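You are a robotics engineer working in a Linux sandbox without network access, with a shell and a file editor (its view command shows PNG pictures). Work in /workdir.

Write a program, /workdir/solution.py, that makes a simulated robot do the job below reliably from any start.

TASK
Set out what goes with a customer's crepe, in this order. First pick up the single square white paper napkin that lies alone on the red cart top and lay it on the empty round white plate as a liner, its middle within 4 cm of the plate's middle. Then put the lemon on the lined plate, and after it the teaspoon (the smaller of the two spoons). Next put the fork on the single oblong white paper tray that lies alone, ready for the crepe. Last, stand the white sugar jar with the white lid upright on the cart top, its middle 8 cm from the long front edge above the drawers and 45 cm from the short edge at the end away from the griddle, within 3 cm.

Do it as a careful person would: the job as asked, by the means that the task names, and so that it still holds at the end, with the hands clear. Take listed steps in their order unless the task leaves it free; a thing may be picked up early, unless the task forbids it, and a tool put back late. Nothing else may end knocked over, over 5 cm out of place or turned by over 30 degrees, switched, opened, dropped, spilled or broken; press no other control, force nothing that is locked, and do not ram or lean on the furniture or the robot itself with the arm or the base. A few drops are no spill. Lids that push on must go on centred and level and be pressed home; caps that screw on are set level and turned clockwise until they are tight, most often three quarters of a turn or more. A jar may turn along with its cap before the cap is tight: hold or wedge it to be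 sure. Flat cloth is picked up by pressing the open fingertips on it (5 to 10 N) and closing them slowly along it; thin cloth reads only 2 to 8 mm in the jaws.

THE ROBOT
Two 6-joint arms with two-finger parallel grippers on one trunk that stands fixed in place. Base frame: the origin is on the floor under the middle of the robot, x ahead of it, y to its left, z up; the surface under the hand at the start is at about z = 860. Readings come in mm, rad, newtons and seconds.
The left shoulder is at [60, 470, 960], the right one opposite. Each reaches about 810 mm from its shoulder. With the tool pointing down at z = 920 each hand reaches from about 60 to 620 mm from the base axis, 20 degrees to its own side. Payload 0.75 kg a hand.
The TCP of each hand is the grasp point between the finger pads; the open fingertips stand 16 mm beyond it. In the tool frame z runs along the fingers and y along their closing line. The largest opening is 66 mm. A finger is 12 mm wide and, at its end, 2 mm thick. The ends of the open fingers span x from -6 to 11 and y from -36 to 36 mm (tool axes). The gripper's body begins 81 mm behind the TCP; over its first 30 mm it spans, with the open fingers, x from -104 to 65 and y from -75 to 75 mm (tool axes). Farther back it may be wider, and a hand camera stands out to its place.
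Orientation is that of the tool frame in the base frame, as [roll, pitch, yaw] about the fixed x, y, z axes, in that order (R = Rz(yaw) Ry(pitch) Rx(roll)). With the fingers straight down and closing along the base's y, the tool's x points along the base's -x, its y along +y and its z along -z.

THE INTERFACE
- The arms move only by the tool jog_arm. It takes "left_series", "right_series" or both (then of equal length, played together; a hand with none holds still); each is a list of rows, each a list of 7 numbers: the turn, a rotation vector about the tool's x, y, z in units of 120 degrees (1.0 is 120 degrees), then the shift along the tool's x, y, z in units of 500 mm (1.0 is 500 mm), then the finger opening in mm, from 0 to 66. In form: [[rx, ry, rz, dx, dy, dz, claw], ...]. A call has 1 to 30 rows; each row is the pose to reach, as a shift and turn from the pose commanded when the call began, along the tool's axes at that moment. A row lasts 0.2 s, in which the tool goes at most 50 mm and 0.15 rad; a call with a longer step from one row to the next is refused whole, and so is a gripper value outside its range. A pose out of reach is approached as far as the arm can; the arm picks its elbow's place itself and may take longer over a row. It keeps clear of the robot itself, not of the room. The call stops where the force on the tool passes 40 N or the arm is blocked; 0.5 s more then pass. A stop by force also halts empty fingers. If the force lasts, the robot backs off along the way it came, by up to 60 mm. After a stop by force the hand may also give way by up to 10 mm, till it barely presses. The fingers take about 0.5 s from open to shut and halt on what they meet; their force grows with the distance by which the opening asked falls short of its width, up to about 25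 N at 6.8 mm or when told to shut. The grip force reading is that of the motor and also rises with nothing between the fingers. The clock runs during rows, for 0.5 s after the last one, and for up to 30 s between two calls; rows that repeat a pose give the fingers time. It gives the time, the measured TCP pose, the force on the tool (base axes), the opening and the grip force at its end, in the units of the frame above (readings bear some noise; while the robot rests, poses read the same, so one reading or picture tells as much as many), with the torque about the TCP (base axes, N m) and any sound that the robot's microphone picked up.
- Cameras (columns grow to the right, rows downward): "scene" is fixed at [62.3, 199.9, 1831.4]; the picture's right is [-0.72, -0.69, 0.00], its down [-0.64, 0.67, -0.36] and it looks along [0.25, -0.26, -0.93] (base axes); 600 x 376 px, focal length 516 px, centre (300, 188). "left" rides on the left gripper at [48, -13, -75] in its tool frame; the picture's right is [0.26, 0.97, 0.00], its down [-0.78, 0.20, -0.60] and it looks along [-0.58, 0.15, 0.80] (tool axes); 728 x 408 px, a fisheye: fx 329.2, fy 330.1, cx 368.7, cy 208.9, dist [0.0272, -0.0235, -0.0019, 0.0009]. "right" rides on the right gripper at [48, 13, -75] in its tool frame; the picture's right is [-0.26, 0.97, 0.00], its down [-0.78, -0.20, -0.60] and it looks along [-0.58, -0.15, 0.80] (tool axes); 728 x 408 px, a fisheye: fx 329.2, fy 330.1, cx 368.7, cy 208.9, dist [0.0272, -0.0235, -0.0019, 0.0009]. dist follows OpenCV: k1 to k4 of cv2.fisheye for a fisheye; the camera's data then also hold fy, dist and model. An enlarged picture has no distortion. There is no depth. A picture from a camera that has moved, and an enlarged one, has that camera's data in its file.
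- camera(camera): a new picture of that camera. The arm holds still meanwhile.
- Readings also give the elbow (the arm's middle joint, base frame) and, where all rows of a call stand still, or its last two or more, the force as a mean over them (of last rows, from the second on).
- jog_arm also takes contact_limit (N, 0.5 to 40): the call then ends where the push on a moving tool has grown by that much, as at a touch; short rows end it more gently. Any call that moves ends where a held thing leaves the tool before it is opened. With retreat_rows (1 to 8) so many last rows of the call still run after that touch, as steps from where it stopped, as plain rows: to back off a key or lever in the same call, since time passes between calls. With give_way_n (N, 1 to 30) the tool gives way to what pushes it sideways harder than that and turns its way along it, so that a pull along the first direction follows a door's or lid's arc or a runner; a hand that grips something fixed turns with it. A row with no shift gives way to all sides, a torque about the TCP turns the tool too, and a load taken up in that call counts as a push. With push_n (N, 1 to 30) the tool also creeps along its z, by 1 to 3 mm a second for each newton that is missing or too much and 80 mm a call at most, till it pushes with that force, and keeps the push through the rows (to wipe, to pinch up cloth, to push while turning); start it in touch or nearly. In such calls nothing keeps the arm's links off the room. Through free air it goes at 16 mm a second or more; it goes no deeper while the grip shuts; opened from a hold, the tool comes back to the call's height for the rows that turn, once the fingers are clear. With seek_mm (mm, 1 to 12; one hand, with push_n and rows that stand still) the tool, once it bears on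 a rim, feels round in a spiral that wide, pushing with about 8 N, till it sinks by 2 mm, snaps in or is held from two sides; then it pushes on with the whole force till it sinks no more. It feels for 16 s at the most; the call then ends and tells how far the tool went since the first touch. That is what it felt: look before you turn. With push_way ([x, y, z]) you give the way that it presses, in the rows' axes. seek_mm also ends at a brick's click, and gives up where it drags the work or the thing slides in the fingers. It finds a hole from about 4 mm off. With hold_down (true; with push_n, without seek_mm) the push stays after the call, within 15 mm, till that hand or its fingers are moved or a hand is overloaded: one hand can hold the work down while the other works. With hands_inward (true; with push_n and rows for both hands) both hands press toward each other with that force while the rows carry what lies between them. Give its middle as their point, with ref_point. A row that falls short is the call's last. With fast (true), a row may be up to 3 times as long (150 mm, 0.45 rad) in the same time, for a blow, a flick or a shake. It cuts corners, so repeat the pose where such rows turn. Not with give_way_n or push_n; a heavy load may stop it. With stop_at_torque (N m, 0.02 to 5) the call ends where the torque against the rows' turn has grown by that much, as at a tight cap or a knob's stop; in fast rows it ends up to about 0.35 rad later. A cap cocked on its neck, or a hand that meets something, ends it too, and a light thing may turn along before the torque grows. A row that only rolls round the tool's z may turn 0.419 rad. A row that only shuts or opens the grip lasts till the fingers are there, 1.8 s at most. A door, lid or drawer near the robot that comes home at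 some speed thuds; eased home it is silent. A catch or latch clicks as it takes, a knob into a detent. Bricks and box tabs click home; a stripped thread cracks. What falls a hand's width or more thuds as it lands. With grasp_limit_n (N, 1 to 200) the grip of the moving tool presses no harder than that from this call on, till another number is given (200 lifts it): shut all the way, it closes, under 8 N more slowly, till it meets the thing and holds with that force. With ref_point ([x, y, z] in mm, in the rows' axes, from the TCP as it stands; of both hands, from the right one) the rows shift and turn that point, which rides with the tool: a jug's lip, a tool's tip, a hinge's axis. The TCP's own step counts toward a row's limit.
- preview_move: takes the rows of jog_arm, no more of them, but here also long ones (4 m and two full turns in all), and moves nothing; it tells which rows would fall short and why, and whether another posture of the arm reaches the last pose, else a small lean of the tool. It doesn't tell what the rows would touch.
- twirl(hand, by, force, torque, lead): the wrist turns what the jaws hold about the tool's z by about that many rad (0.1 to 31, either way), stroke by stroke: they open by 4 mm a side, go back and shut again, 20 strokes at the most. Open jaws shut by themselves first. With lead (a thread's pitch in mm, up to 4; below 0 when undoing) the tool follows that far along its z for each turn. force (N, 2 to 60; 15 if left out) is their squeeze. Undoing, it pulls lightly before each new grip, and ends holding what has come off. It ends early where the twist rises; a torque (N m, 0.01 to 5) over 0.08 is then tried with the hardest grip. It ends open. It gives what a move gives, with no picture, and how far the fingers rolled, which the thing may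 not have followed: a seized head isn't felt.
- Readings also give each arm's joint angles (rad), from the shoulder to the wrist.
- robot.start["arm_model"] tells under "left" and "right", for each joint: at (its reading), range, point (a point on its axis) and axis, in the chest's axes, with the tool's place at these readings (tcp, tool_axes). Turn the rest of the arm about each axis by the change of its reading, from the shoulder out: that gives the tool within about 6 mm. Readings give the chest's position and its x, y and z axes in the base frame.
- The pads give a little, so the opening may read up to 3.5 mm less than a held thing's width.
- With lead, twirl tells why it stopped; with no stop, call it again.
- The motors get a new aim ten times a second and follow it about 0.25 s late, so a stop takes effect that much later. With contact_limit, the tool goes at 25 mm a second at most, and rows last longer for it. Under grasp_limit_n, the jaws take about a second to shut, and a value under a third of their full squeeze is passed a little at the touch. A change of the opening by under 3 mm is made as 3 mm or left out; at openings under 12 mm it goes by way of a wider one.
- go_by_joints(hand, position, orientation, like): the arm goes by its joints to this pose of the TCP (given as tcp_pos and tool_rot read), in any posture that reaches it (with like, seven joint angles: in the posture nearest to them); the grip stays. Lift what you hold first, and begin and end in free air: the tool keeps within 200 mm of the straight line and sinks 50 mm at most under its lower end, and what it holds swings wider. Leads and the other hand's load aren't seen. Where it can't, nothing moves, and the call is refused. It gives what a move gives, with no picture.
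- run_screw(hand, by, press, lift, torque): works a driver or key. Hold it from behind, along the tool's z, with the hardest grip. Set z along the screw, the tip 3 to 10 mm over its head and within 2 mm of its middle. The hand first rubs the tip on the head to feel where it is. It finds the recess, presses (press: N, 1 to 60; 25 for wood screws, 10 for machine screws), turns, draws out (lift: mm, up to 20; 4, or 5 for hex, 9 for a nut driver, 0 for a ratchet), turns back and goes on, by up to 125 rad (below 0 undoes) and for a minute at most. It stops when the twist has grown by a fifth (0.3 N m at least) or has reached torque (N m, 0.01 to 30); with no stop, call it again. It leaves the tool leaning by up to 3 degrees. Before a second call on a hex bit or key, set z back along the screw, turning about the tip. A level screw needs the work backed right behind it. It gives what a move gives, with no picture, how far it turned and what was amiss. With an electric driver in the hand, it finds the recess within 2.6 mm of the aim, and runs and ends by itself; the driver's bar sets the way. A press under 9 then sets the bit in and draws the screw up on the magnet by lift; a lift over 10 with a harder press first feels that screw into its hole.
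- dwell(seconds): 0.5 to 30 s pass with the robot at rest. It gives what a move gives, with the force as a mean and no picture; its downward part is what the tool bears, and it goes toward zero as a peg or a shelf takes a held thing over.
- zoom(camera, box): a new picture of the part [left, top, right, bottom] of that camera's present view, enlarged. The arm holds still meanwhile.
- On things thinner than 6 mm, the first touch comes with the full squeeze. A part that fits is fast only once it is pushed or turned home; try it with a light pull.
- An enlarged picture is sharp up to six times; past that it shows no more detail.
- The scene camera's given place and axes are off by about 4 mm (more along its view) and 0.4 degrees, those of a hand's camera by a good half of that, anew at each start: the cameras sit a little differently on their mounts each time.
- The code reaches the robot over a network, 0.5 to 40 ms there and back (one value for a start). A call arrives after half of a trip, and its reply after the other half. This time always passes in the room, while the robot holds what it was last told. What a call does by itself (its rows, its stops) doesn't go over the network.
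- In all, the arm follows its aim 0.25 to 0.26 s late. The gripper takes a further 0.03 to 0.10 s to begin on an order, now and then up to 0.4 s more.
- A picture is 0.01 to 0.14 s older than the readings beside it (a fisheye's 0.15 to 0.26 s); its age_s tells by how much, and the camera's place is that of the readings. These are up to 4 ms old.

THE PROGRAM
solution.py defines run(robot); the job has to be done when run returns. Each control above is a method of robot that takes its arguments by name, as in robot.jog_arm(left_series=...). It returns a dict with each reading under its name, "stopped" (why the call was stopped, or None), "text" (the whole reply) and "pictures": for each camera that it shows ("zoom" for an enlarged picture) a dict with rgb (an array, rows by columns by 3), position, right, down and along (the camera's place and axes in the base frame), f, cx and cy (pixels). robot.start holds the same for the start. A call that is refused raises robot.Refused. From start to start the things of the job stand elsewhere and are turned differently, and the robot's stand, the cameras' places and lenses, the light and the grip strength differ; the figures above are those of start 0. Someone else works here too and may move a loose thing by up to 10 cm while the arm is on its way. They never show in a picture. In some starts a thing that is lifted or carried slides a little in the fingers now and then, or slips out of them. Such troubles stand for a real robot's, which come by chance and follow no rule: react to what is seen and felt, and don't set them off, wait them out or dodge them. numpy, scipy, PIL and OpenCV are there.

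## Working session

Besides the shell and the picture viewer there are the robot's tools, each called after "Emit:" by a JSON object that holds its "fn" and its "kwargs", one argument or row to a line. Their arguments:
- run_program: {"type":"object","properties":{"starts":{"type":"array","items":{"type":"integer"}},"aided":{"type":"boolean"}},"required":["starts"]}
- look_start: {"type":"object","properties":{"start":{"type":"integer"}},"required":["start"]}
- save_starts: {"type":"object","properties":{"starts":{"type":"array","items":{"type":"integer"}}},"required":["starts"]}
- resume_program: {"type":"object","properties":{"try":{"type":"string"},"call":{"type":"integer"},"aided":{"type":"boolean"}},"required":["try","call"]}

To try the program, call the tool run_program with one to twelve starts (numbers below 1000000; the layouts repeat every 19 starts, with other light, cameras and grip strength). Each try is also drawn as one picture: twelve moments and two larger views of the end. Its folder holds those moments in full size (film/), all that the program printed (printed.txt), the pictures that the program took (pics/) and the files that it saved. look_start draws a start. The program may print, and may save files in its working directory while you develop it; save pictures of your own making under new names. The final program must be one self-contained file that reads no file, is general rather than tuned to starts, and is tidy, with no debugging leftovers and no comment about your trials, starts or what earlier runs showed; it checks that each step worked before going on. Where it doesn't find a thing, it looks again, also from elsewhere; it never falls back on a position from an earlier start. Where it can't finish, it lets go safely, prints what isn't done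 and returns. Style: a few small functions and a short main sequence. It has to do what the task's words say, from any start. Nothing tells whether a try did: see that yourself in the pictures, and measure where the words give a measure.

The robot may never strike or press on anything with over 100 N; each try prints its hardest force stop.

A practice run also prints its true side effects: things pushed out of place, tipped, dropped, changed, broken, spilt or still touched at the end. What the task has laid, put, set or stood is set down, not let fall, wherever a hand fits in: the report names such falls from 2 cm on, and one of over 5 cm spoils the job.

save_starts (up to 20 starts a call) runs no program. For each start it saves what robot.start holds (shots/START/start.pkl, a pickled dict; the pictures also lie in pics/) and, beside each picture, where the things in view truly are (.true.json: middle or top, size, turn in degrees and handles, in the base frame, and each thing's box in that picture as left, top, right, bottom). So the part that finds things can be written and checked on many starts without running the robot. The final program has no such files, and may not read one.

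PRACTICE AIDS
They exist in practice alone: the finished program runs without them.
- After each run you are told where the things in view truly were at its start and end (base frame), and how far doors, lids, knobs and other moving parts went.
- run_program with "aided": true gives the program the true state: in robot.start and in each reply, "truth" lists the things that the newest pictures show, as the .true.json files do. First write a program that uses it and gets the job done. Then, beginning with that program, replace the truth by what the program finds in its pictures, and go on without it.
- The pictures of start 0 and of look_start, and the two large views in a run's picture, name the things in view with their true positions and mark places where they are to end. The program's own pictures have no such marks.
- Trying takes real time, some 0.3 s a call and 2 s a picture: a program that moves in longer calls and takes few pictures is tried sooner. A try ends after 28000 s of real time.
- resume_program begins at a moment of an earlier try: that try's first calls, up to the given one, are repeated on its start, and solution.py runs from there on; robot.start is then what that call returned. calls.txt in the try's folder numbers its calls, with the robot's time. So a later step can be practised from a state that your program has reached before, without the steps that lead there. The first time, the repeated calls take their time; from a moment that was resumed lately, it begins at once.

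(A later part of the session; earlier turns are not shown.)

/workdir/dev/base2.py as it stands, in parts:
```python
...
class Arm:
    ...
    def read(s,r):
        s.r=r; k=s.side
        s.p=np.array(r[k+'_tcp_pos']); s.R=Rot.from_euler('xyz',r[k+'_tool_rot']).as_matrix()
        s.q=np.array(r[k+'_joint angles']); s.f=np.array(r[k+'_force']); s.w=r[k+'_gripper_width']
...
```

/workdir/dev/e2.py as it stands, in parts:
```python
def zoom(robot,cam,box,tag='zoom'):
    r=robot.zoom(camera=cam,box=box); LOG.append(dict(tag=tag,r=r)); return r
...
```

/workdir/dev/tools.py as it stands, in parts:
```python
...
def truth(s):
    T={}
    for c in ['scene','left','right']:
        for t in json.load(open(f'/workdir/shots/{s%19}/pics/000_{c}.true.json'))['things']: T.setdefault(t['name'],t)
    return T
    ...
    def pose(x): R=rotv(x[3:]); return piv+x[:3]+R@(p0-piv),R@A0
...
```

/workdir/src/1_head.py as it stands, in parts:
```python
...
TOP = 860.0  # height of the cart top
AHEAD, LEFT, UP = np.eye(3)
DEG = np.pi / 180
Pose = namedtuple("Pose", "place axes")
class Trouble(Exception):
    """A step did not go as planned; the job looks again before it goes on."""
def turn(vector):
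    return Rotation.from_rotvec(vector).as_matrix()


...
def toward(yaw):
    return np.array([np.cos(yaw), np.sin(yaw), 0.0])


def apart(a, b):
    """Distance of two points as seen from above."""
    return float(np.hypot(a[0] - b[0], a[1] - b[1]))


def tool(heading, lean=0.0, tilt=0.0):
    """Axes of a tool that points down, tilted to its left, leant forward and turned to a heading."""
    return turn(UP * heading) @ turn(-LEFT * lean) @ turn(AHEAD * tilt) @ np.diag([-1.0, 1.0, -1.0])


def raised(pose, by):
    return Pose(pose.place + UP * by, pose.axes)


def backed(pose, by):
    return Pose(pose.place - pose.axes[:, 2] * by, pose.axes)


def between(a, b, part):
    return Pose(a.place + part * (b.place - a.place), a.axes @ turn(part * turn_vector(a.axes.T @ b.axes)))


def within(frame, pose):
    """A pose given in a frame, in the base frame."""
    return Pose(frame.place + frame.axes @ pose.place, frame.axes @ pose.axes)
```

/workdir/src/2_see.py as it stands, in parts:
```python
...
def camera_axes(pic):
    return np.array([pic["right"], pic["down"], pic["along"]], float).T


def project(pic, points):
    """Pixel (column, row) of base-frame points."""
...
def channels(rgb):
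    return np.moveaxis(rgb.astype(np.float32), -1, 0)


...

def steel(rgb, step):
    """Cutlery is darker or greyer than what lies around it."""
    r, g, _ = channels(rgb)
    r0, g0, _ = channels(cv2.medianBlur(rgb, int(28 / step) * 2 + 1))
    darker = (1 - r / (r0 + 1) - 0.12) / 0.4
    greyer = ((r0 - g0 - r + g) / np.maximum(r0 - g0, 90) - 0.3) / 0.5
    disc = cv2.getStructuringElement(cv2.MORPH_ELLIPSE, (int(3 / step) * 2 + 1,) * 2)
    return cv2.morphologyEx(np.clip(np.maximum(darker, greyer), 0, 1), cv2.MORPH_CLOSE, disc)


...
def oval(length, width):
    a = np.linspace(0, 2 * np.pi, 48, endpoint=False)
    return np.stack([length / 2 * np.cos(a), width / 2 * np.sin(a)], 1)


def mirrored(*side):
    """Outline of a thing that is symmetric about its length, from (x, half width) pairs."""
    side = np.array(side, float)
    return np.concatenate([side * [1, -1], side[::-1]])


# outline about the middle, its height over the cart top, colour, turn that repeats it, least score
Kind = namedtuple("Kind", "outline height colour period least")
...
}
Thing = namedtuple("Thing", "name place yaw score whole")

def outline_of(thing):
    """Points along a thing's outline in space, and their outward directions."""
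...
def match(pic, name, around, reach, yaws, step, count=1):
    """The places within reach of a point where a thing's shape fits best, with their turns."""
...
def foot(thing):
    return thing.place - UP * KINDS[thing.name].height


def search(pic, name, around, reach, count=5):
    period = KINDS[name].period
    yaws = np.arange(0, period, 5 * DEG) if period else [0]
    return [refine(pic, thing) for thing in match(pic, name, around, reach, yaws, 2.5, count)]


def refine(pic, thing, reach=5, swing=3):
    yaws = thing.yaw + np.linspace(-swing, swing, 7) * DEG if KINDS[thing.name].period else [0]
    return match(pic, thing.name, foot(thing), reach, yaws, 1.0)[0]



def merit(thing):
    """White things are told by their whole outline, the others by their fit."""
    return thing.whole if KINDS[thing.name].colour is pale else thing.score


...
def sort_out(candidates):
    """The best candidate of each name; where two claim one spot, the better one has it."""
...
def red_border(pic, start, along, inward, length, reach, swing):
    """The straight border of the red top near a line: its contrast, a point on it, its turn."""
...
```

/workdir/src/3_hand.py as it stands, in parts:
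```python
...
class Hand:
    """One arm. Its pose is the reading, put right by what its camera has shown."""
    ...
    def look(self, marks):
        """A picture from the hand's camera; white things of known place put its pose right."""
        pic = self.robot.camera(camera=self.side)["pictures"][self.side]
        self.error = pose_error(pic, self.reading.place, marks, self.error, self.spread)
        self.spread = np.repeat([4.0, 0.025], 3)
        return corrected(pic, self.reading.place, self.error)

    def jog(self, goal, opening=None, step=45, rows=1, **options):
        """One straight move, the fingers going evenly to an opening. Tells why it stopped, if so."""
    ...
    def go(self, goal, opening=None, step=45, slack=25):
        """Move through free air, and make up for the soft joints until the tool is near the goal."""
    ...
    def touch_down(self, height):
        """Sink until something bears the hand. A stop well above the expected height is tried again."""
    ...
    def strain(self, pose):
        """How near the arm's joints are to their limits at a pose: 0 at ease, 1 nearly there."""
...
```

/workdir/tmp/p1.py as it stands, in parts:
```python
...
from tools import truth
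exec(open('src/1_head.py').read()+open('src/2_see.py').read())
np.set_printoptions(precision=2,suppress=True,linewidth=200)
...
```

View /workdir/tmp/a.png

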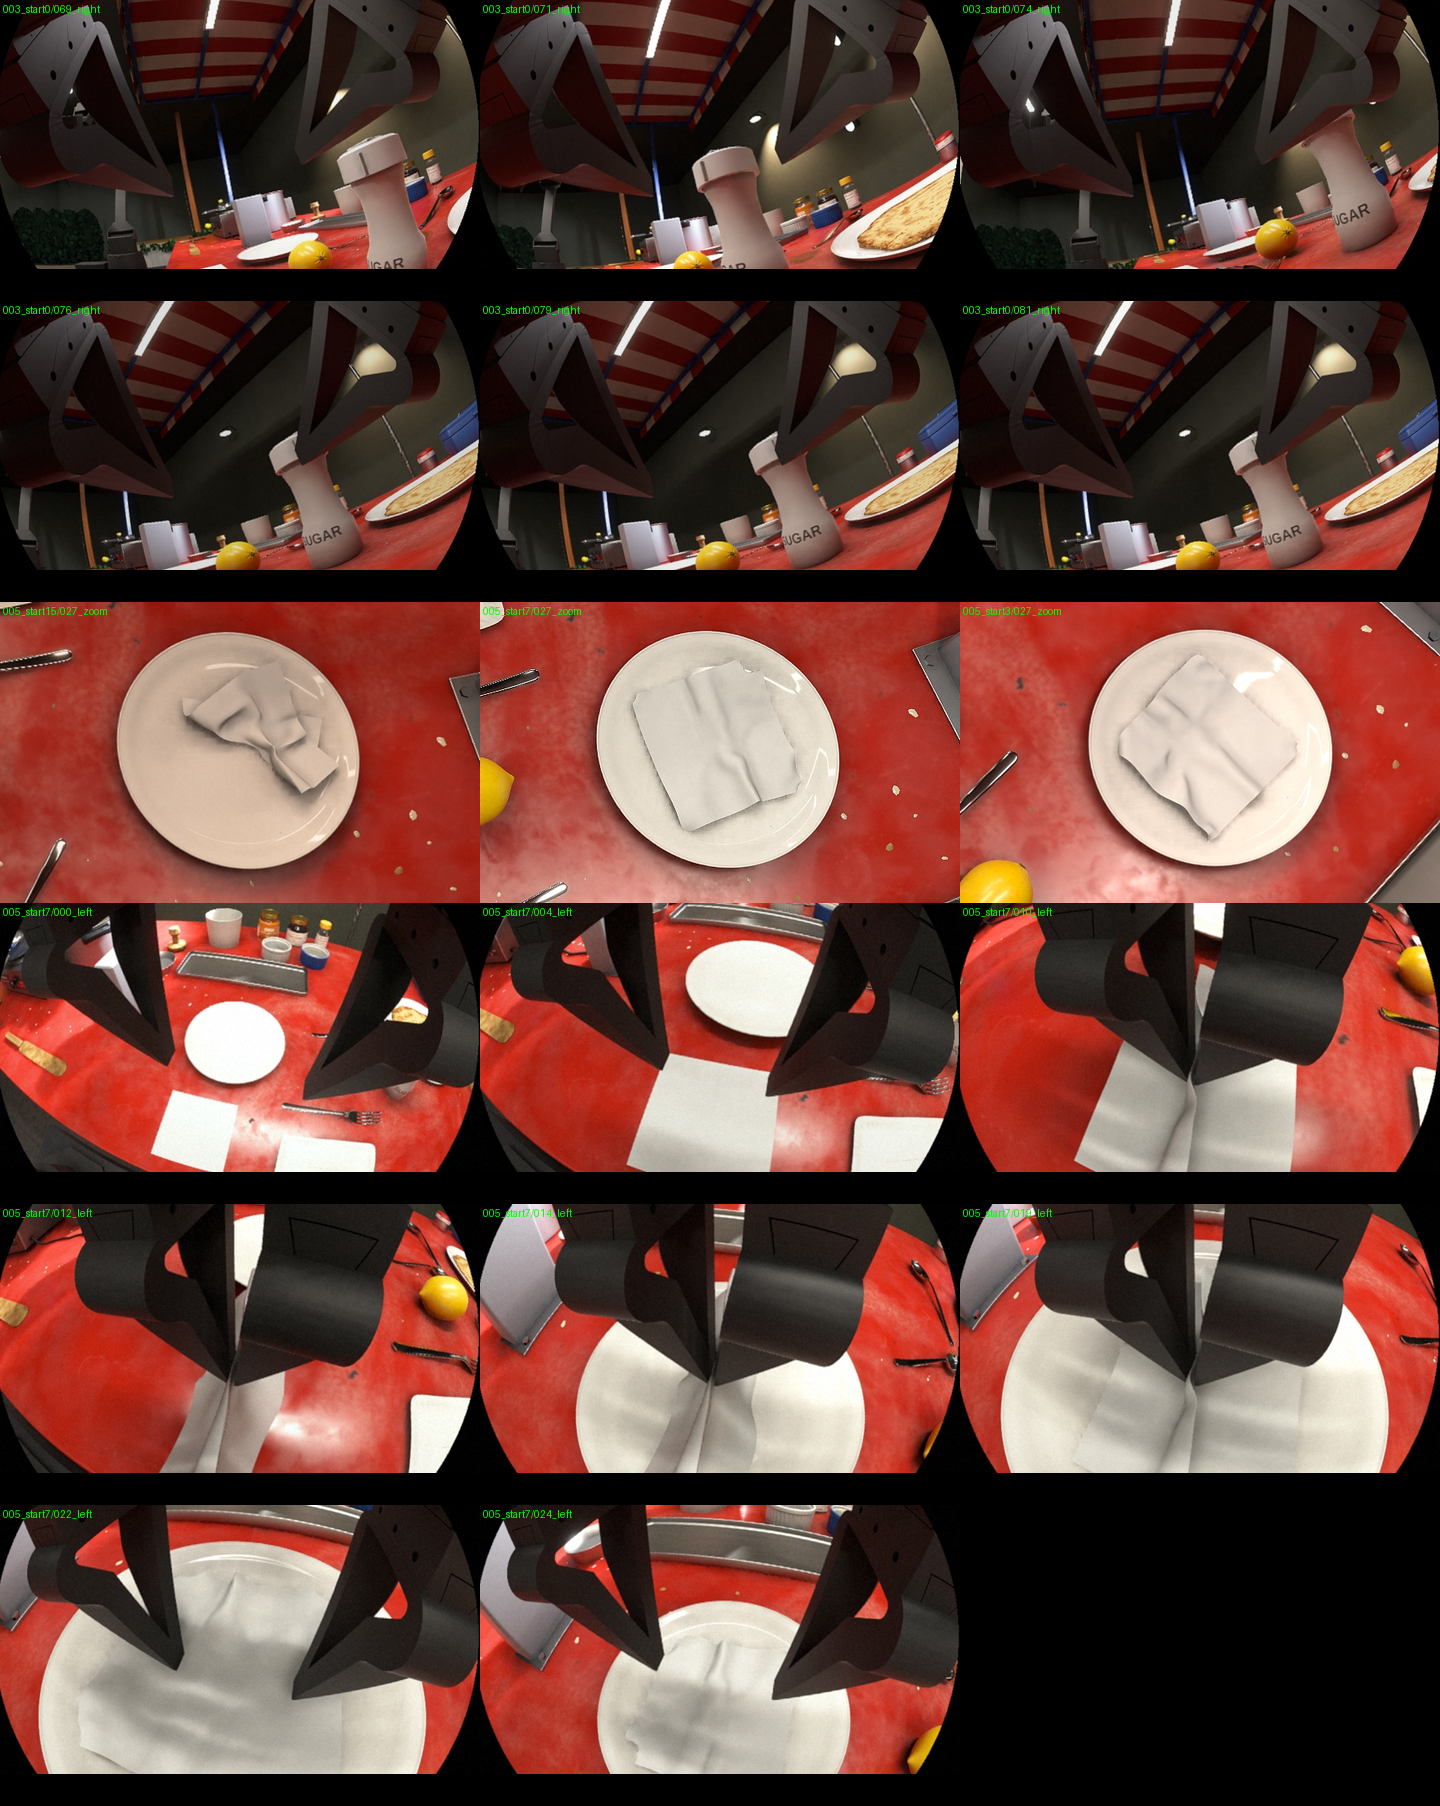

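```bash
cd /workdir; python - <<'E'
s=open('src/2_see.py').read()
a=s.index('# outline about the middle'); b=s.index('Thing = namedtuple')
s=s[:a]+'''# outline about the middle, its height, the thing's full height, colour, turn that repeats it, least merit
Kind = namedtuple("Kind", "outline height tall colour period least")
SPOON = mirrored((-70, 3), (-62, 4.5), (15, 2.5), (24, 4), (32, 11), (45, 14.5), (60, 11.5), (70, 3))
KINDS = {
    "plate": Kind(oval(199, 199), 19, 20, pale, 0, 0.3),
    "platter": Kind(oval(300, 300), 16, 18, pale, 0, 0.2),
    "tray": Kind(mirrored((-90, 43), (-83, 50), (83, 50), (90, 43)), 8, 8, pale, np.pi, 0.3),
    "napkin": Kind(mirrored((-60.5, 60.5), (60.5, 60.5)), 0, 0, pale, np.pi / 2, 0.3),
    "jar": Kind(oval(67, 67), 146, 150, pale, 0, 0.2),
    "lemon": Kind(oval(78, 58), 28, 57, yellow, np.pi, 0.5),
    "teaspoon": Kind(SPOON, 8, 14, steel, 2 * np.pi, 0.4),
    "tablespoon": Kind(SPOON * 1.4, 10, 20, steel, 2 * np.pi, 0.4),
    "fork": Kind(mirrored((-97, 4), (-88, 5), (15, 3), (36, 11), (60, 12.5), (97, 11)),
                 10, 18, steel, 2 * np.pi, 0.35),
    "jar side": Kind(mirrored((62, 27), (80, 22.5), (105, 22.5), (118, 27), (120, 34), (140, 34)),
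                     0, 0, light, 0, 0.2),
}
'''+s[b:]
s=s.replace('''def steel(''','''def light(rgb, step=None):
    return np.clip(np.log(channels(rgb)[1] + 10) - 3.5, 0, 1.5) / 1.5


def steel(''')
s+='''

def cart_corner(pic, near):
    """The top's front corner away from the griddle, and the cart's turn; None if it is not in view."""
    front, point, yaw = red_border(pic, near, LEFT, AHEAD, 700, 130, 10)
    short, end, _ = red_border(pic, point + 10 * toward(yaw) - 200 * toward(yaw + np.pi / 2),
                               toward(yaw), toward(yaw + np.pi / 2), 300, 280, 0)
    return Pose(end - 10 * toward(yaw), turn(UP * yaw)) if min(front, short) > 0.25 else None


def jar_from_the_side(pic, jar):
    """The jar where its waist and lid fit best on upright planes across the line of sight."""
    back = (pic["position"] - jar.place) * [1, 1, 0]
    back /= np.linalg.norm(back)
    axes = np.stack([UP, np.cross(back, UP), back], 1)
    right, down, along = (axes.T @ camera_axes(pic)).T
    laid = dict(pic, position=axes.T @ (pic["position"] - foot(jar)), right=right, down=down, along=along)
    fits = [match(laid, "jar side", UP * depth, 20, np.arange(-4, 5, 2) * DEG, 1.0)[0] for depth in range(-24, 25, 4)]
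    best = max(fits, key=merit)
    return jar._replace(place=jar.place + axes @ (best.place * [0, 1, 1]), score=best.score, whole=best.score)
'''
open('src/2_see.py','w').write(s)
E
cat > src/4_plan.py <<'E'


# ---------------------------------------------------------------- planning

# hand, opening to grasp with, opening that lets go, widths that tell a hold, lift, mm a row when carrying
Handling = namedtuple("Handling", "side opening release widths lift step")
HANDLING = {
    "napkin": Handling("left", 42, 48, (0, 12), 85, 25),
    "lemon": Handling("left", 66, 66, (45, 63), 42, 20),
    "teaspoon": Handling("left", 28, 22, (0, 14), 42, 20),
    "fork": Handling("left", 28, 22, (0, 14), 32, 20),
    "jar": Handling("right", 66, 66, (36, 60), 18, 14),
}
FINGERTIP = 16.0  # beyond the TCP
Box = namedtuple("Box", "middles halves")


def boxes(*spans):
    spans = np.array(spans, float).reshape(-1, 3, 2)
    return Box(spans.mean(2), np.ptp(spans, axis=2) / 2)


def finger_boxes(opening):
    return boxes(*[(-wide, wide, sign * opening / 2, sign * (opening / 2 + thick), near, far) for sign in (-1, 1)
                   for wide, thick, near, far in ((8, 5, 16, 4), (13, 12, 4, -12), (19, 20, -12, -32), (28, 26, -32, -81))])


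BODY = boxes((-30, 30, -75, 75, -111, -81), (40, 65, -30, 30, -97, -70),
             (-110, -30, -30, 30, -145, -98), (-35, 35, -35, 35, -200, -111))


def frame_of(thing):
    return Pose(foot(thing), turn(UP * thing.yaw))


def surface_points(things):
    """Points on the sides of things, for the hand to keep clear of."""
    return np.concatenate([outline_of(thing)[0] * [1, 1, 0] + UP * (foot(thing)[2] + height)
                           for thing in things for height in np.arange(KINDS[thing.name].tall, 0, -14)]
                          + [np.zeros((1, 3))])


def gap(box, pose, points):
    """Least distance from boxes that ride with a pose to points; below 0 where they overlap."""
    near = (points[np.linalg.norm(points - pose.place, axis=1) < 220] - pose.place) @ pose.axes
    return (abs(near[:, None] - box.middles) - box.halves).max(2).min(initial=99)


def crowding(pose, opening, points):
    """A cost that grows as the gripper nears the things around it or the cart top."""
    lowest = (pose.place[2] + BODY.middles @ pose.axes[2] - BODY.halves @ abs(pose.axes[2])).min()
    shortfalls = 16 - gap(BODY, pose, points), 9 - gap(finger_boxes(opening), pose, points), TOP + 12 - lowest
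    return sum(max(0, shortfall / 7) ** 2 for shortfall in shortfalls)


def grips(name):
    """The ways to hold a thing, each as a cost and the tool's pose in the thing's own frame."""
    if name == "napkin":
        return [(0, Pose(UP * FINGERTIP, tool(heading * DEG))) for heading in range(0, 360, 90)]
    if name == "jar":
        return [(0, Pose(UP * 92, tool(heading * DEG, 80 * DEG))) for heading in range(0, 360, 10)]
    ways = []
    for heading, lean, tilt in product((0, 180), range(-20, 51, 5), range(-30, 31, 5)):
        axes, cost = tool(heading * DEG, lean * DEG, tilt * DEG), (lean / 45) ** 2 + (tilt / 22) ** 2
        if name == "lemon":
            ways.append((cost, backed(Pose(UP * (28 + abs(tilt) / 8), axes), 2)))
            continue
        for along in (-5, -20, -35):
            tips = AHEAD * along + UP * HANDLING[name].opening / 2 * abs(np.sin(tilt * DEG))
            ways.append((cost + ((along + 12) / 35) ** 2, backed(Pose(tips, axes), FINGERTIP)))
    return ways


def cheapest(options, extra):
    """The option whose own cost and extra cost add up to the least."""
    best, least = None, np.inf
    for cost, option in sorted(options, key=lambda pair: pair[0]):
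        if cost < least and (total := cost + extra(option, least - cost)) < least:
            best, least = option, total
    note('   plan cost %.2f' % least)
    return best


def approach(hand, grasp):
    """Poses on the way to a grasp: one high over everything, and one to look from."""
    hover = backed(grasp, 90)
    inward = (hand.shoulder - hover.place) * [1, 1, 0]
    place = hover.place * [1, 1, 0] + UP * (TOP + 200) + inward * max(0, 1 - 420 / np.linalg.norm(inward))
    ahead = grasp.axes[:, 2] - grasp.axes[:, 0]
    lean = np.arccos(-grasp.axes[2, 2])
    return Pose(place, tool(np.arctan2(ahead[1], ahead[0]), lean / 2)), hover


def plan_grip(hand, thing, others):
    points, opening = surface_points(others), HANDLING[thing.name].opening

    def extra(grip, limit):
        grasp = within(frame_of(thing), grip)
        if (cost := 2 * hand.strain(grasp) ** 2) > limit:
            return cost
        high, hover = approach(hand, grasp)
        way = [hover, between(high, hover, 0.5), high, between(hand.parked, high, 0.5)]
        return (cost + max(map(hand.strain, way)) ** 2
                + max(crowding(pose, opening, points) for pose in [grasp, backed(grasp, 25), backed(grasp, 55), *way[:2]]))

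    return cheapest(grips(thing.name), extra)


def spots(name, dish, yaw):
    """Where a thing that is now turned by yaw may go on its dish, each as a cost and a frame."""
    found = []
    for swing in np.arange(-170, 180, 10) * DEG:
        axes = turn(UP * (yaw + swing))
        cost = (swing / 2.5) ** 2
        if name in ("lemon", "teaspoon"):
            for sign in (-1, 1):
                aside = sign * axes[:, 1]
                far_side = aside @ LEFT if name == "lemon" else 1
                found.append((cost / 3 + 6 * (1 - far_side), Pose(dish.place + aside * (24 if name == "lemon" else 36), axes)))
        elif name != "fork":
            found.append((cost, Pose(dish.place, axes)))
    return found or [(0, Pose(dish.place, dish.axes @ turn(UP * half))) for half in (0, np.pi)]


def plan_carry(hand, thing, grip, dish, others):
    """The frames that a held thing goes through: lifted, over its dish, and set down."""
    kind, handling, points = KINDS[thing.name], HANDLING[thing.name], surface_points(others)
    length, width = abs(kind.outline).max(0)
    body = boxes((-length, length, -width, width, 0, kind.tall))
    start = frame_of(thing)

    def extra(way, limit):
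        frames = [between(way[0], way[1], part) for part in np.linspace(0, 1, 9)] + [way[2]]
        poses = [within(frame, grip) for frame in frames]
        if (cost := max(map(hand.strain, poses + [backed(poses[-1], 90)])) ** 2) > limit:
            return cost
        return (cost + max(crowding(pose, handling.release, points) for pose in poses[1:])
                + max(0, 1.5 - min(gap(body, frame, points) for frame in frames[1:]) / 7) ** 2)

    return cheapest([(cost + more / 20, (raised(start, handling.lift + more),
                                        raised(spot, start.place[2] - spot.place[2] + handling.lift + more), spot))
                     for (cost, spot), more in product(spots(thing.name, dish, thing.yaw), (0, 40))], extra)
E
cat > tmp/t1.py <<'E'
import sys,time; sys.path.insert(0,'/workdir/dev')
from tools import truth
exec(''.join(open(f'src/{f}.py').read() for f in ('1_head','2_see','3_hand','4_plan')))
np.set_printoptions(precision=0,suppress=True,linewidth=200)
C=[]
def note(s): C.append(s.split()[-1])
N={'plate':'side plate','tray':'paper tray','napkin':'paper napkin','jar':'sugar jar','lemon':'lemon','teaspoon':'teaspoon','fork':'fork'}
class R: start=None
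def hlt(A):
    h,l,t=Rotation.from_matrix(A@np.diag([-1.,1,-1])).as_euler('ZYX'); return np.degrees([h,-l,t])
def world(s):
    T=truth(s); o=np.array(T['paper napkin']['centre'])-[290,230,860]; W={}
    for n,m in N.items(): W[n]=Thing(n,np.array([*T[m]['centre'][:2],TOP+KINDS[n].height]),np.radians(T[m].get('yaw',0)+(90 if n=='tray' else 0)),1,1)
    W['platter']=Thing('platter',o+[620,-300,876],0,1,1); W['tablespoon']=Thing('tablespoon',o+[688,-88,870],0,1,1)
    return W,o
if __name__=='__main__':
  for s in range(19):
    W,o=world(s); line=[]
    for n in HANDLING:
        h=Hand(R,HANDLING[n].side); t0=time.time(); C.clear()
        others=[t for k,t in W.items() if k!=n]
        g=plan_grip(h,W[n],others)
        dish=Pose(o+[280,-200,TOP],np.eye(3)) if n=='jar' else raised(frame_of(W['tray' if n=='fork' else 'plate']),6)
        way=plan_carry(h,W[n],g,dish,[t for t in others if not(n=='fork' and t.name=='tray')])
        G=within(frame_of(W[n]),g); P=within(way[2],g)
        line.append(f"{n[:3]} {hlt(G.axes)} {C[0]}>{hlt(P.axes)[0]:.0f} {(way[2].place-dish.place)[:2] if n in('lemon','teaspoon') else ''} {C[1]}"+(' HIGH' if way[0].place[2]-TOP>HANDLING[n].lift+10 else ''))
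        W[n]=W[n]._replace(place=way[2].place+UP*KINDS[n].height,yaw=np.arctan2(way[2].axes[1,0],way[2].axes[0,0]))
    print(s,' | '.join(line))
E
time python tmp/t1.py
```

```text
0 nap [ 0. -0.  0.] 0.00>0  0.00 | lem [-95.  15.   5.] 0.22>-5 [ 2. 24.] 0.34 | tea [-67.  25.   5.] 0.44>23 [ 14. -33.] 0.51 | for [-90.   5.   0.] 0.06>-90  0.00 | jar [-40.  80.   0.] 0.00>-30  0.23<string>:505: RuntimeWarning: invalid value encountered in arccos
numpy/linalg/_linalg.py:2431: RuntimeWarning: invalid value encountered in det
  r = _umath_linalg.det(a, signature=signature)
Traceback (most recent call last):
  File "/workdir/tmp/t1.py", line 22, in <module>
    g=plan_grip(h,W[n],others)
  File "<string>", line 521, in plan_grip
  File "<string>", line 493, in cheapest
  File "<string>", line 517, in extra
  File "<string>", line 59, in between
  File "<string>", line 33, in turn_vector
  File "scipy/spatial/transform/_rotation.pyx", line 1159, in scipy.spatial.transform._rotation.Rotation.from_matrix
numpy.linalg.LinAlgError: SVD did not converge

real	0m1.258s
user	0m1.421s
sys	0m0.024s
```

```bash
cd /workdir; python - <<'E'
s=open('src/4_plan.py').read()
s=s.replace('''    ahead = grasp.axes[:, 2] - grasp.axes[:, 0]
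    lean = np.arccos(-grasp.axes[2, 2])
    return Pose(place, tool(np.arctan2(ahead[1], ahead[0]), lean / 2)), hover''','''    x, y, z = -grasp.axes[:, 0]
    return Pose(place, tool(np.arctan2(y, x), np.arcsin(z) / 2)), hover''')
s=s.replace('''[(0, Pose(UP * 92, tool(heading * DEG, 80 * DEG))) for heading in range(0, 360, 10)]''','''[((off / 80) ** 2, Pose(UP * 92, tool((80 + off) * DEG, 80 * DEG))) for off in range(-180, 180, 10)]''')
open('src/4_plan.py','w').write(s)
E
time python tmp/t1.py
```

```text
0 nap [ 0. -0.  0.] 0.00>0  0.00 | lem [-95.  15.   5.] 0.22>-5 [ 2. 24.] 0.34 | tea [-67.  25.   5.] 0.44>23 [ 14. -33.] 0.51 | for [-90.   5.   0.] 0.06>-90  0.00 | jar [-30.  80.  -0.] 0.10>-30  0.23
1 nap [ 0. -0.  0.] 0.00>0  0.00 | lem [45. -0. -5.] 0.08>5 [-2. 24.] 0.05 | tea [-16.  35.  -5.] 0.70>44 [ 25. -26.] 4.28 | for [-90.  -0.   0.] 0.04>-90  0.00 | jar [-20.  80.  -0.] 0.03>-30  0.14
2 nap [ 0. -0.  0.] 0.00>0  0.00 | lem [-102.    5.   -0.] 0.01>-2 [ 1. 24.] 0.17 | tea [-42.  25.   0.] 0.35>8 [  5. -36.] 4.27 | for [-90.  -0.   0.] 0.04>-90  0.00 | jar [-20.  80.  -0.] 0.03>-30  0.14
3 nap [ 0. -0.  0.] 0.00>0  0.00 | lem [-87.  15.   0.] 0.11>3 [-1. 24.] 0.14 | tea [-10.  25.   0.] 0.40>40 [ 23. -28.] 0.92 | for [-90.  -0.   0.] 0.04>-90  0.00 | jar [-10.  80.  -0.] 0.00>-20  0.08
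4 nap [ 0. -0.  0.] 0.00>0  0.00 | lem [-85.  25.  -0.] 0.31>-5 [ 2. 24.] 0.14 | tea [-117.   10.   15.] 0.60>-7 [ -4. -36.] 0.44 | for [-90.  -0.   0.] 0.04>-90  0.00 | jar [-10.  80.  -0.] 0.00>-20  0.08
5 nap [ 0. -0.  0.] 0.00>0  0.00 | lem [-1. 15. -5.] 0.16>-1 [ 0. 24.] 0.03 | tea [  3.  40. -20.] 2.26>23 [ 14. -33.] 0.33 | for [-90.   5.   0.] 0.06>-90  0.00 | jar [-30.  80.  -0.] 0.10>-30  0.23
6 nap [ 0. -0.  0.] 0.00>0  0.00 | lem [66. -0.  0.] 0.00>6 [-3. 24.] 0.09 | tea [13. 25. -5.] 0.41>43 [ 25. -26.] 1.03 | for [-90.  -0.   0.] 0.04>-90  0.00 | jar [-10.  80.  -0.] 0.00>-20  0.08
7 nap [ 0. -0.  0.] 0.00>0  0.00 | lem [-90.  10.   5.] 0.10>-0 [ 0. 24.] 0.13 | tea [-83.  30.   5.] 0.55>27 [ 16. -32.] 0.31 | for [-90.  -0.   0.] 0.04>-90  0.00 | jar [-20.  80.  -0.] 0.03>-30  0.14
8 nap [ 0. -0.  0.] 0.00>0  0.00 | lem [  2.  -0. -15.] 0.59>2 [-1. 24.] 0.00 | tea [  3.  45. -10.] 1.38>113 [-33. -14.] 7.45 HIGH | for [-90.  -0.   0.] 0.04>-90  0.00 | jar [-10.  80.  -0.] 0.00>-20  0.08
9 nap [ 0. -0.  0.] 0.00>0  0.00 | lem [-78.  25.   0.] 0.31>2 [-1. 24.] 0.11 | tea [  9.  35. -15.] 1.30>39 [ 23. -28.] 1.10 | for [-90.  -0.   0.] 0.04>-90  0.00 | jar [-20.  80.  -0.] 0.03>-30  0.14
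10 nap [ 0. -0.  0.] 0.00>0  0.00 | lem [-15.  30. -10.] 0.68>5 [-2. 24.] 0.15 | tea [-30.  40.  -5.] 0.95>30 [ 18. -31.] 0.27 | for [-90.   5.   0.] 0.06>-90  0.00 | jar [-30.  80.  -0.] 0.10>-30  0.23
11 nap [ 0. -0.  0.] 0.00>0  0.00 | lem [-115.   15.    5.] 0.16>-5 [ 2. 24.] 0.22 | tea [-63.  20.   5.] 0.34>-3 [ -2. -36.] 2.50 | for [-90.  -0.   0.] 0.04>-90  0.00 | jar [-20.  80.  -0.] 0.03>-30  0.14
12 nap [ 0. -0.  0.] 0.00>0  0.00 | lem [4. 5. 0.] 0.02>4 [-2. 24.] 0.01 | tea [-37.  15.   0.] 0.16>43 [ 25. -26.] 1.97 | for [-90.  -0.   0.] 0.04>-90  0.00 | jar [-20.  80.  -0.] 0.03>-30  0.14
13 nap [ 0. -0.  0.] 0.00>0  0.00 | lem [ 79. -20.  -5.] 0.30>9 [-4. 24.] 0.18 | tea [-68.  25.   5.] 0.40>12 [  7. -35.] 2.30 | for [-90.  -0.   0.] 0.04>-90  0.00 | jar [-20.  80.  -0.] 0.03>-30  0.14
14 nap [ 0. -0.  0.] 0.00>0  0.00 | lem [ -3.  10. -10.] 0.27>-3 [ 1. 24.] 0.03 | tea [15. 20. -5.] 0.30>25 [ 15. -33.] 5.33 | for [-90.  -0.   0.] 0.04>-90  0.00 | jar [-10.  80.  -0.] 0.00>-20  0.05
15 nap [ 0. -0.  0.] 0.00>0  0.00 | lem [  4.  30. -10.] 0.66>4 [-2. 24.] 0.15 | tea [-42.  30.   0.] 0.58>38 [ 22. -28.] 0.45 | for [-90.   5.   0.] 0.06>-90  0.00 | jar [-30.  80.  -0.] 0.10>-30  0.23
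16 nap [ 0. -0.  0.] 0.00>0  0.00 | lem [-48.  10.   0.] 0.05>2 [-1. 24.] 0.04 | tea [ -3.  45. -10.] 1.28>37 [ 22. -29.] 0.40 | for [-90.  -0.   0.] 0.04>-90  0.00 | jar [-20.  80.  -0.] 0.03>-30  0.14
17 nap [ 0. -0.  0.] 0.00>0  0.00 | lem [-21.  15.   0.] 0.11>-1 [ 0. 24.] 0.01 | tea [-4. 40. -5.] 0.92>36 [ 21. -29.] 4.89 | for [-90.  -0.   0.] 0.04>-90  0.00 | jar [-10.  80.  -0.] 0.00>-20  0.05
18 nap [ 0. -0.  0.] 0.00>0  0.00 | lem [39. -0.  0.] 0.00>-1 [ 0. 24.] 0.03 | tea [-10.  30.  -5.] 0.54>20 [ 12. -34.] 5.66 | for [-90.  -0.   0.] 0.04>-90  0.00 | jar [-10.  80.  -0.] 0.00>-20  0.08
real	0m16.902s
user	0m17.060s
sys	0m0.036s
```

```bash
cd /workdir; sed -i "s/np.radians(T\[m\].get('yaw',0)+(90 if n=='tray' else 0))/np.radians(T[m].get('yaw',0)+(90 if n in('tray','jar') else 0))/" tmp/t1.py; cat > tmp/t2.py <<'E'
exec(open('tmp/t1.py').read().split("if __name__")[0])
np.set_printoptions(precision=1)
for s in (1,2,8,14,18):
    W,o=world(s); n='teaspoon'; W['lemon']=W['lemon']._replace(place=W['plate'].place+[0,24,15],yaw=0)
    h=Hand(R,'left'); others=[t for k,t in W.items() if k!=n]; g=plan_grip(h,W[n],others)
    way=plan_carry(h,W[n],g,raised(frame_of(W['plate']),6),others); pts=surface_points(others)
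    body=boxes((-70,70,-14.5,14.5,0,14))
    fr=[between(way[0], way[1], part) for part in np.linspace(0, 1, 9)] + [way[2]]; ps=[within(f,g) for f in fr]
    print(s,C[-1],hlt(ps[0].axes),hlt(ps[-1].axes)); print(' strain',np.array([h.strain(p) for p in ps+[backed(ps[-1],90)]])); print(' crowd',np.array([crowding(p,22,pts) for p in ps])); print(' gap',np.array([gap(body,f,pts) for f in fr]))
E
python tmp/t2.py
```

```text
1 4.49 [-16.  35.  -5.] [34. 35. -5.]
 strain [0.3 0.  0.  0.  0.  0.  0.  0.  0.  0.  0. ]
 crowd [0.  0.  0.  0.  0.  0.  0.  0.  1.  4.3]
 gap [35.7 61.1 51.  36.3 22.  22.  22.  22.   9.   9. ]
2 4.31 [-42.  25.   0.] [18. 25.  0.]
 strain [0.2 0.  0.  0.  0.  0.  0.  0.  0.  0.  0. ]
 crowd [0.  0.  0.  0.  0.  0.  0.  0.  0.7 4.2]
 gap [28.8 22.  22.  22.  22.  22.  22.  22.  14.3 10. ]
8 7.33 [  3.  45. -10.] [113.  45. -10.]
 strain [0.7 0.1 0.  0.  0.  0.  0.1 0.3 0.5 0.7 0.9]
 crowd [0.  0.  0.  0.  0.  0.  0.  0.  0.  1.6]
 gap [65.  80.3 88.5 62.  62.  29.6 19.  19.  19.  -1. ]
14 5.28 [15. 20. -5.] [25. 20. -5.]
 strain [0.4 0.  0.  0.  0.  0.  0.  0.  0.  0.  0. ]
 crowd [0.  0.  0.  0.  0.  0.  0.  0.  0.4 5.1]
 gap [67.8 49.7 31.5 22.  22.  22.  22.  22.  12.3  9.5]
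18 5.64 [-10.  30.  -5.] [20. 30. -5.]
 strain [0.3 0.  0.  0.  0.  0.  0.  0.  0.  0.  0. ]
 crowd [0.  0.  0.  0.  0.  0.  0.  0.  1.2 5.5]
 gap [26.4 54.9 68.7 48.5 26.1 22.  22.  22.  13.8  9.5]
```

```bash
cd /workdir; python - <<'E'
s=open('src/4_plan.py').read()
a=s.index('    return np.concatenate([outline_of(thing)[0] * [1, 1, 0]'); b=s.index('def gap(')
s=s[:a]+'''    rings = [np.zeros((1, 3))]
    for thing in things:
        tall, ring = KINDS[thing.name].tall, outline_of(thing)[0] - thing.place
        for height in np.arange(tall, 0, -10):
            girth = np.sqrt(1.05 - (2 * height / tall - 1) ** 2) if thing.name == "lemon" else 1
            rings.append(foot(thing) + UP * height + girth * ring)
    return np.concatenate(rings)


'''+s[b:]
s=s.replace('(24 if name == "lemon" else 36)','(27 if name == "lemon" else 41)')
open('src/4_plan.py','w').write(s)
E
time python tmp/t1.py | cut -d'|' -f2,3,5
```

```text
 lem [-95.  15.   5.] 0.22>-5 [ 2. 27.] 0.34 | tea [-67.  25.   5.] 0.44>-17 [-12. -39.] 0.28 | jar [100.  80.  -0.] 0.16>130  0.27
 lem [45. -0. -5.] 0.08>5 [-2. 27.] 0.05 | tea [-16.  35.  -5.] 0.70>24 [ 17. -37.] 0.84 | jar [100.  80.  -0.] 0.12>130  0.20
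 lem [-102.    5.   -0.] 0.01>-2 [ 1. 27.] 0.17 | tea [-42.  25.   0.] 0.35>-2 [ -1. -41.] 0.36 | jar [100.  80.  -0.] 0.12>130  0.20
 lem [-87.  15.   0.] 0.11>3 [-1. 27.] 0.14 | tea [-10.  25.   0.] 0.40>10 [  7. -40.] 0.30 | jar [100.  80.  -0.] 0.08>130  0.14
 lem [-85.  25.  -0.] 0.31>-5 [ 2. 27.] 0.14 | tea [-117.   10.   15.] 0.60>-17 [-12. -39.] 0.42 | jar [100.  80.  -0.] 0.08>130  0.14
 lem [-1. 15. -5.] 0.16>-1 [ 0. 27.] 0.03 | tea [  3.  40. -20.] 2.26>23 [ 16. -38.] 0.54 | jar [100.  80.  -0.] 0.16>130  0.27
 lem [66. -0.  0.] 0.00>6 [-3. 27.] 0.09 | tea [13. 25. -5.] 0.41>43 [ 28. -30.] 0.18 | jar [100.  80.  -0.] 0.08>130  0.14
 lem [-90.  10.   5.] 0.10>-0 [ 0. 27.] 0.13 | tea [-83.  30.   5.] 0.55>-13 [ -9. -40.] 0.19 | jar [100.  80.  -0.] 0.12>130  0.20
 lem [  2.  10. -15.] 0.54>2 [-1. 27.] 0.00 | tea [  3.  45. -10.] 1.38>103 [-40.  -9.] 5.30 HIGH | jar [100.  80.  -0.] 0.08>130  0.14
 lem [-78.  25.   0.] 0.31>2 [-1. 27.] 0.11 | tea [  9.  35. -15.] 1.30>39 [ 26. -32.] 0.40 | jar [100.  80.  -0.] 0.12>130  0.20
 lem [-15.  35.  -5.] 0.66>5 [-2. 27.] 0.09 | tea [-30.  40.  -5.] 0.95>0 [  0. -41.] 0.43 | jar [100.  80.  -0.] 0.16>130  0.27
 lem [-115.   15.    5.] 0.16>-5 [ 2. 27.] 0.22 | tea [-63.  20.   5.] 0.34>-13 [ -9. -40.] 0.32 | jar [100.  80.  -0.] 0.12>130  0.20
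 lem [4. 5. 0.] 0.02>4 [-2. 27.] 0.01 | tea [-37.  15.   0.] 0.16>13 [  9. -40.] 0.21 | jar [100.  80.  -0.] 0.12>130  0.20
 lem [ 79. -20.  -5.] 0.30>9 [-4. 27.] 0.17 | tea [-68.  25.   5.] 0.40>2 [  1. -41.] 0.24 | jar [100.  80.  -0.] 0.12>130  0.20
 lem [ -3.  10. -10.] 0.29>-3 [ 1. 27.] 0.03 | tea [15. 20. -5.] 0.30>-5 [ -4. -41.] 0.72 | jar [90. 80.  0.] 0.02>120  0.12
 lem [  4.  30. -10.] 0.66>4 [-2. 27.] 0.16 | tea [-42.  30.   0.] 0.58>-2 [ -1. -41.] 0.32 | jar [100.  80.  -0.] 0.16>130  0.27
 lem [-48.  10.   0.] 0.05>2 [-1. 27.] 0.04 | tea [ -3.  45. -10.] 1.28>17 [ 12. -39.] 0.44 | jar [100.  80.  -0.] 0.12>130  0.20
 lem [-21.  15.   0.] 0.11>-1 [ 0. 27.] 0.01 | tea [-4. 40. -5.] 0.92>16 [ 11. -39.] 2.40 | jar [90. 80.  0.] 0.02>120  0.12
 lem [39. -0.  0.] 0.00>-1 [ 0. 27.] 0.03 | tea [-10.  30.  -5.] 0.54>10 [  7. -40.] 0.72 | jar [100.  80.  -0.] 0.08>130  0.14
real	0m12.285s
user	0m12.455s
sys	0m0.034s
```

```bash
cd /workdir; python - <<'E'
s=open('src/4_plan.py').read()
s=s.replace('''[((off / 80) ** 2, Pose(UP * 92, tool((80 + off) * DEG, 80 * DEG))) for off in range(-180, 180, 10)]''','''[((off / 60) ** 2, Pose(UP * 92, tool((105 + off) * DEG, 80 * DEG))) for off in range(-180, 180, 10)]''')
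s=s.replace("for along in (-5, -20, -35):","for along in (8, -6, -20, -34):")
a=s.index('def spots('); b=s.index('def plan_carry(')
s=s[:a]+'''def spots(name, dish, yaw):
    """Where a thing that is now turned by yaw may go on its dish, each as a cost and a frame."""
    if name == "fork":
        return [(0, Pose(dish.place, dish.axes @ turn(UP * half))) for half in (0, np.pi)]
    offsets = {"lemon": [(0, -27), (0, 27)], "teaspoon": product((-14, 0, 14), (-41, 41))}.get(name, [(0, 0)])
    found = []
    for (along, aside), swing in product(offsets, np.arange(-170, 180, 10) * DEG):
        axes = turn(UP * (yaw + swing))
        offset = axes @ [along, aside, 0]
        cost = (swing / (0.5 if name == "jar" else 4)) ** 2 + (along / 20) ** 2
        if name == "lemon":  # on the far side, so that the teaspoon need not pass over it
            cost += (27 - offset[1]) / 4
        found.append((cost, Pose(dish.place + offset, axes)))
    return found


'''+s[b:]
open('src/4_plan.py','w').write(s)
E
time python tmp/t1.py | cut -d'|' -f3,5
cat > src/5_job.py <<'E'


# ---------------------------------------------------------------- the job

STEPS = ("napkin", "lemon", "teaspoon", "fork", "jar")
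DISHES = {"napkin": "plate", "lemon": "plate", "teaspoon": "plate", "fork": "tray"}
FLOORS = {"plate": 6.0, "tray": 2.0}  # their height over the cart top
WORK_AREA = np.array([450.0, 80.0, TOP]), 450  # middle and radius of what the hands can get at


class Cart:
    """The robot at the cart, and what it knows of the things there."""

    def __init__(self, robot):
        self.robot = robot
        self.hands = {side: Hand(robot, side) for side in ("left", "right")}
        self.things, self.corner, self.scene, self.laid = {}, None, None, set()

    def marks(self, but=None):
        return [thing for name, thing in self.things.items()
                if name in ("plate", "platter", "tray", "napkin") and name != but]

    def others(self, *but):
        return [thing for name, thing in self.things.items() if name not in but]

    def survey(self):
        self.scene = self.robot.camera(camera="scene")["pictures"]["scene"]
        names = [name for name in KINDS if name != "jar side"]
        self.things = sort_out([thing for name in names for thing in search(self.scene, name, *WORK_AREA)])
        self.corner = cart_corner(self.scene, np.array([230.0, -300.0, TOP])) or self.corner
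        for name, dish in DISHES.items():
            if name in self.things and dish in self.things and apart(self.things[name].place, self.things[dish].place) < 50:
                self.things[name] = self.things[name]._replace(place=self.things[name].place + UP * FLOORS[dish])
        note('SURVEY', *[f"{t.name[:5]} {t.place[0]:.0f},{t.place[1]:.0f},{t.yaw / DEG:.0f} {merit(t):.2f};" for t in self.things.values()], self.corner and self.corner.place)

    def goal(self, name):
        if name == "jar":
            return within(self.corner, Pose(np.array([80.0, 450.0, 0.0]), np.eye(3)))
        return raised(frame_of(self.things[DISHES[name]]), FLOORS[DISHES[name]])

    def done(self, name):
        if name == "napkin":
            return name in self.laid and name not in self.things
        return name in self.things and apart(self.things[name].place, self.goal(name).place) < {"jar": 18, "fork": 35}.get(name, 65)


def look_closer(cart, hand, thing):
    """The thing as the hand's camera finds it; it has to be about where it was."""
    pic = hand.look(cart.marks())
    if thing.name == "jar":
        seen = jar_from_the_side(pic, thing)
    else:
        yaws = thing.yaw + np.arange(-24, 25, 4) * DEG
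        seen = refine(pic, match(pic, thing.name, foot(thing), 20, yaws, 1.5)[0])
    note('   closer', seen.name, seen.place, seen.place - thing.place, '%.0f %.2f %.2f' % ((seen.yaw - thing.yaw) / DEG, seen.score, seen.whole), 'err', hand.error[:3], hand.error[3:] / DEG)
    if merit(seen) < KINDS[thing.name].least or apart(seen.place, thing.place) > 18:
        raise Trouble(f"the {thing.name} is not where it was")
    return seen


def pick_up(cart, hand, name):
    """Take hold of a thing. Gives the thing as last seen and the tool's pose in its frame."""
    thing, handling = cart.things[name], HANDLING[name]
    grip = plan_grip(hand, thing, cart.others(name))
    high, hover = approach(hand, within(frame_of(thing), grip))
    hand.go(high, 66)
    hand.look(cart.marks())
    note('   high err', hand.error[:3], hand.error[3:] / DEG)
    hand.go(hover, step=30, slack=8)
    thing = look_closer(cart, hand, thing)
    if name in ("lemon", "jar"):
        hand.go(backed(within(frame_of(thing), grip), 58), step=15, slack=3)
        thing = look_closer(cart, hand, thing)
        grasp = within(frame_of(thing), grip)
        hand.go(backed(grasp, 35), step=10, slack=2)
        hand.go(grasp, step=10, slack=5)
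        hand.grip(0, 6)
    else:
        grasp = within(frame_of(thing), grip)
        hand.go(raised(backed(grasp, 20), 20), handling.opening, step=20, slack=4)
        hand.go(raised(grasp, 14), step=10, slack=4)
        hand.touch_down(grasp.place[2])
        if name == "napkin":
            hand.grip(None, 4, push_n=7)
            hand.grip(0, 12, push_n=7)
        else:
            hand.grip(0, 8)
    note('   grasp off', hand.pose.place - grasp.place)
    if not handling.widths[0] <= hand.width <= handling.widths[1]:
        raise Trouble(f"the fingers do not hold the {name}")
    return thing, grip


def put_down(cart, hand, thing, grip):
    name, handling = thing.name, HANDLING[thing.name]
    lifted, over, spot = (within(frame, grip) for frame in plan_carry(hand, thing, grip, cart.goal(name), cart.others(name, "tray")))
    hand.go(lifted, step=12, slack=7)
    hand.look(cart.marks(name))
    hand.go(over, step=handling.step, slack=7)
    hand.look(cart.marks(name))
    note('   over err', hand.error[:3], hand.error[3:] / DEG)
    hand.go(raised(spot, 12), step=10, slack=5)
    hand.touch_down(spot.place[2])
    note('   put off', hand.pose.place - spot.place)
    cart.laid.add(name)
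    if name == "napkin":
        hand.grip(None, 4, push_n=7)
        hand.grip(handling.release, 12, push_n=7)
    else:
        hand.grip(handling.release, 8)


def withdraw(hand):
    """Take the open hand away from what it is at, and park it."""
    hand.jog(raised(backed(hand.pose, 20), 0 if hand.side == "right" else 15), step=10)
    hand.jog(backed(hand.pose, 60), step=20)
    hand.jog(approach(hand, backed(hand.pose, -90))[0], step=35)
    hand.go(hand.parked, 66, slack=40)


def run(robot):
    cart = Cart(robot)
    for hand in cart.hands.values():
        hand.go(hand.parked, slack=40)
    cart.survey()
    for name in STEPS:
        hand = cart.hands[HANDLING[name].side]
        for _ in range(2):
            note('STEP', name)
            try:
                put_down(cart, hand, *pick_up(cart, hand, name))
            except Trouble as trouble:
                print(trouble); note('TROUBLE', trouble)
                hand.grip(HANDLING[name].release, 4)
            withdraw(hand)
            cart.survey()
            zoom_at(cart, cart.goal(name).place, 120)
            if cart.done(name):
                break
        else:
            print("not done:", name)


def zoom_at(cart, point, half):
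    (u, v), h = project(cart.scene, point), half * cart.scene["f"] / np.linalg.norm(cart.scene["position"] - point)
    box = np.clip([u - 1.6 * h, v - h, u + 1.6 * h, v + h], 0, [600, 376, 600, 376])
    return cart.robot.zoom(camera="scene", box=box.tolist())["pictures"]["zoom"]
E
cat > build.sh <<'E'
cd /workdir; cat src/1_head.py src/2_see.py src/3_hand.py src/4_plan.py src/5_job.py dev/spy.py > solution.py; python -m py_compile solution.py
E
sh build.sh
```

```text
 tea [-67.  25.   5.] 0.44>-17 [-12. -39.] 0.29 | jar [115.  80.   0.] 0.04>115  0.28
 tea [-16.  35.  -5.] 0.69>24 [ 17. -37.] 0.81 | jar [105.  80.  -0.] 0.02>105  0.30
 tea [-42.  25.   0.] 0.34>-2 [ -1. -41.] 0.37 | jar [105.  80.  -0.] 0.02>105  0.30
 tea [-10.  25.   0.] 0.40>10 [  7. -40.] 0.30 | jar [105.  80.  -0.] 0.00>105  0.25
 tea [-117.   10.   15.] 0.60>-17 [-12. -39.] 0.45 | jar [105.  80.  -0.] 0.00>105  0.25
 tea [  3.  40. -20.] 2.25>33 [ 22. -34.] 0.55 | jar [115.  80.   0.] 0.04>115  0.28
 tea [13. 25. -5.] 0.41>43 [ 28. -30.] 0.19 | jar [105.  80.  -0.] 0.00>105  0.25
 tea [-83.  30.   5.] 0.55>-13 [ -9. -40.] 0.21 | jar [105.  80.  -0.] 0.02>105  0.30
 tea [  3.  45. -10.] 1.40>23 [  3. -43.] 4.56 | jar [105.  80.  -0.] 0.00>105  0.25
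 tea [  9.  35. -15.] 1.30>39 [ 26. -32.] 0.41 | jar [105.  80.  -0.] 0.02>105  0.30
 tea [-30.  40.  -5.] 0.95>0 [  0. -41.] 0.43 | jar [115.  80.   0.] 0.04>115  0.28
 tea [-63.  25.   0.] 0.34>-3 [ -2. -41.] 0.44 | jar [105.  80.  -0.] 0.02>105  0.30
 tea [-37.  15.   0.] 0.16>13 [  9. -40.] 0.22 | jar [105.  80.  -0.] 0.02>105  0.30
 tea [-68.  25.   5.] 0.39>2 [  1. -41.] 0.27 | jar [105.  80.  -0.] 0.02>105  0.30
 tea [15. 20. -5.] 0.28>25 [ 17. -37.] 0.65 | jar [105.  80.  -0.] 0.00>105  0.15
 tea [-42.  30.   0.] 0.58>-2 [ -1. -41.] 0.33 | jar [115.  80.   0.] 0.04>115  0.28
 tea [ -3.  45. -10.] 1.28>17 [ 12. -39.] 0.44 | jar [105.  80.  -0.] 0.02>105  0.30
 tea [-4. 40. -5.] 0.92>16 [ 11. -39.] 2.26 | jar [105.  80.  -0.] 0.00>105  0.15
 tea [-10.  30.  -5.] 0.53>10 [  7. -40.] 0.75 | jar [105.  80.  -0.] 0.00>105  0.25
real	0m14.386s
user	0m14.528s
sys	0m0.048s
```

Emit:
{"fn": "run_program", "kwargs": {
  "starts": [0],
  "aided": true
}}

```text
start 0: the program ran to its end; ended at 319 s after 202 calls; force stops 0; side effects: none; picture: runs/008_start0/film.png
truly, at the start (base frame, mm): paper napkin middle [290.0, 230.0, 860.0], its own corners [[227.0, 288.0, 860.0], [232.0, 167.0, 860.0], [353.0, 172.0, 860.0], [348.0, 293.0, 860.0]], 100% lying open; side plate middle [480.0, 210.0, 870.0], turned -90.0 degrees; lemon middle [432.0, -5.0, 888.0], turned -95.0 degrees; teaspoon middle [554.0, 20.0, 867.0], turned -67.0 degrees; fork middle [370.0, 0.0, 871.0], turned -90.0 degrees; paper tray middle [270.0, 0.0, 864.0], turned 0.0 degrees; sugar jar middle [450.0, -150.0, 928.0], turned -90.0 degrees; cart front strip top [320.0, 490.0, 860.0], turned -90.0 degrees; white sugar lid middle [450.0, -150.0, 994.0], turned -90.0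 degrees; cart locker drawer middle [451.0, -228.0, 737.0], slid to 0.0 (shut 0.0, open 475.0)
truly, at the end (base frame, mm): paper napkin middle [290.0, 230.0, 860.0], its own corners [[227.0, 288.0, 860.0], [232.0, 167.0, 860.0], [353.0, 172.0, 860.0], [348.0, 293.0, 860.0]], 100% lying open; side plate middle [476.0, 201.0, 870.0], turned -88.0 degrees; lemon middle [460.0, 232.0, 895.0], turned -24.0 degrees; teaspoon middle [485.0, 2.0, 867.0], turned -70.0 degrees; fork middle [268.0, 12.0, 875.0], turned -89.0 degrees; paper tray middle [270.0, 0.0, 864.0], turned 0.0 degrees; sugar jar middle [272.0, -193.0, 928.0], turned -91.0 degrees; cart front strip top [320.0, 490.0, 860.0], turned -90.0 degrees; white sugar lid middle [272.0, -193.0, 994.0], turned -91.0 degrees
truly, parts that move: cart locker drawer slides from 0 (shut) to 475 (open) mm: 0 at the start, 0 to 0 on the way, 0 at the end
the napkin is not where it was
the napkin is not where it was
not done: napkin
not done: teaspoon
```

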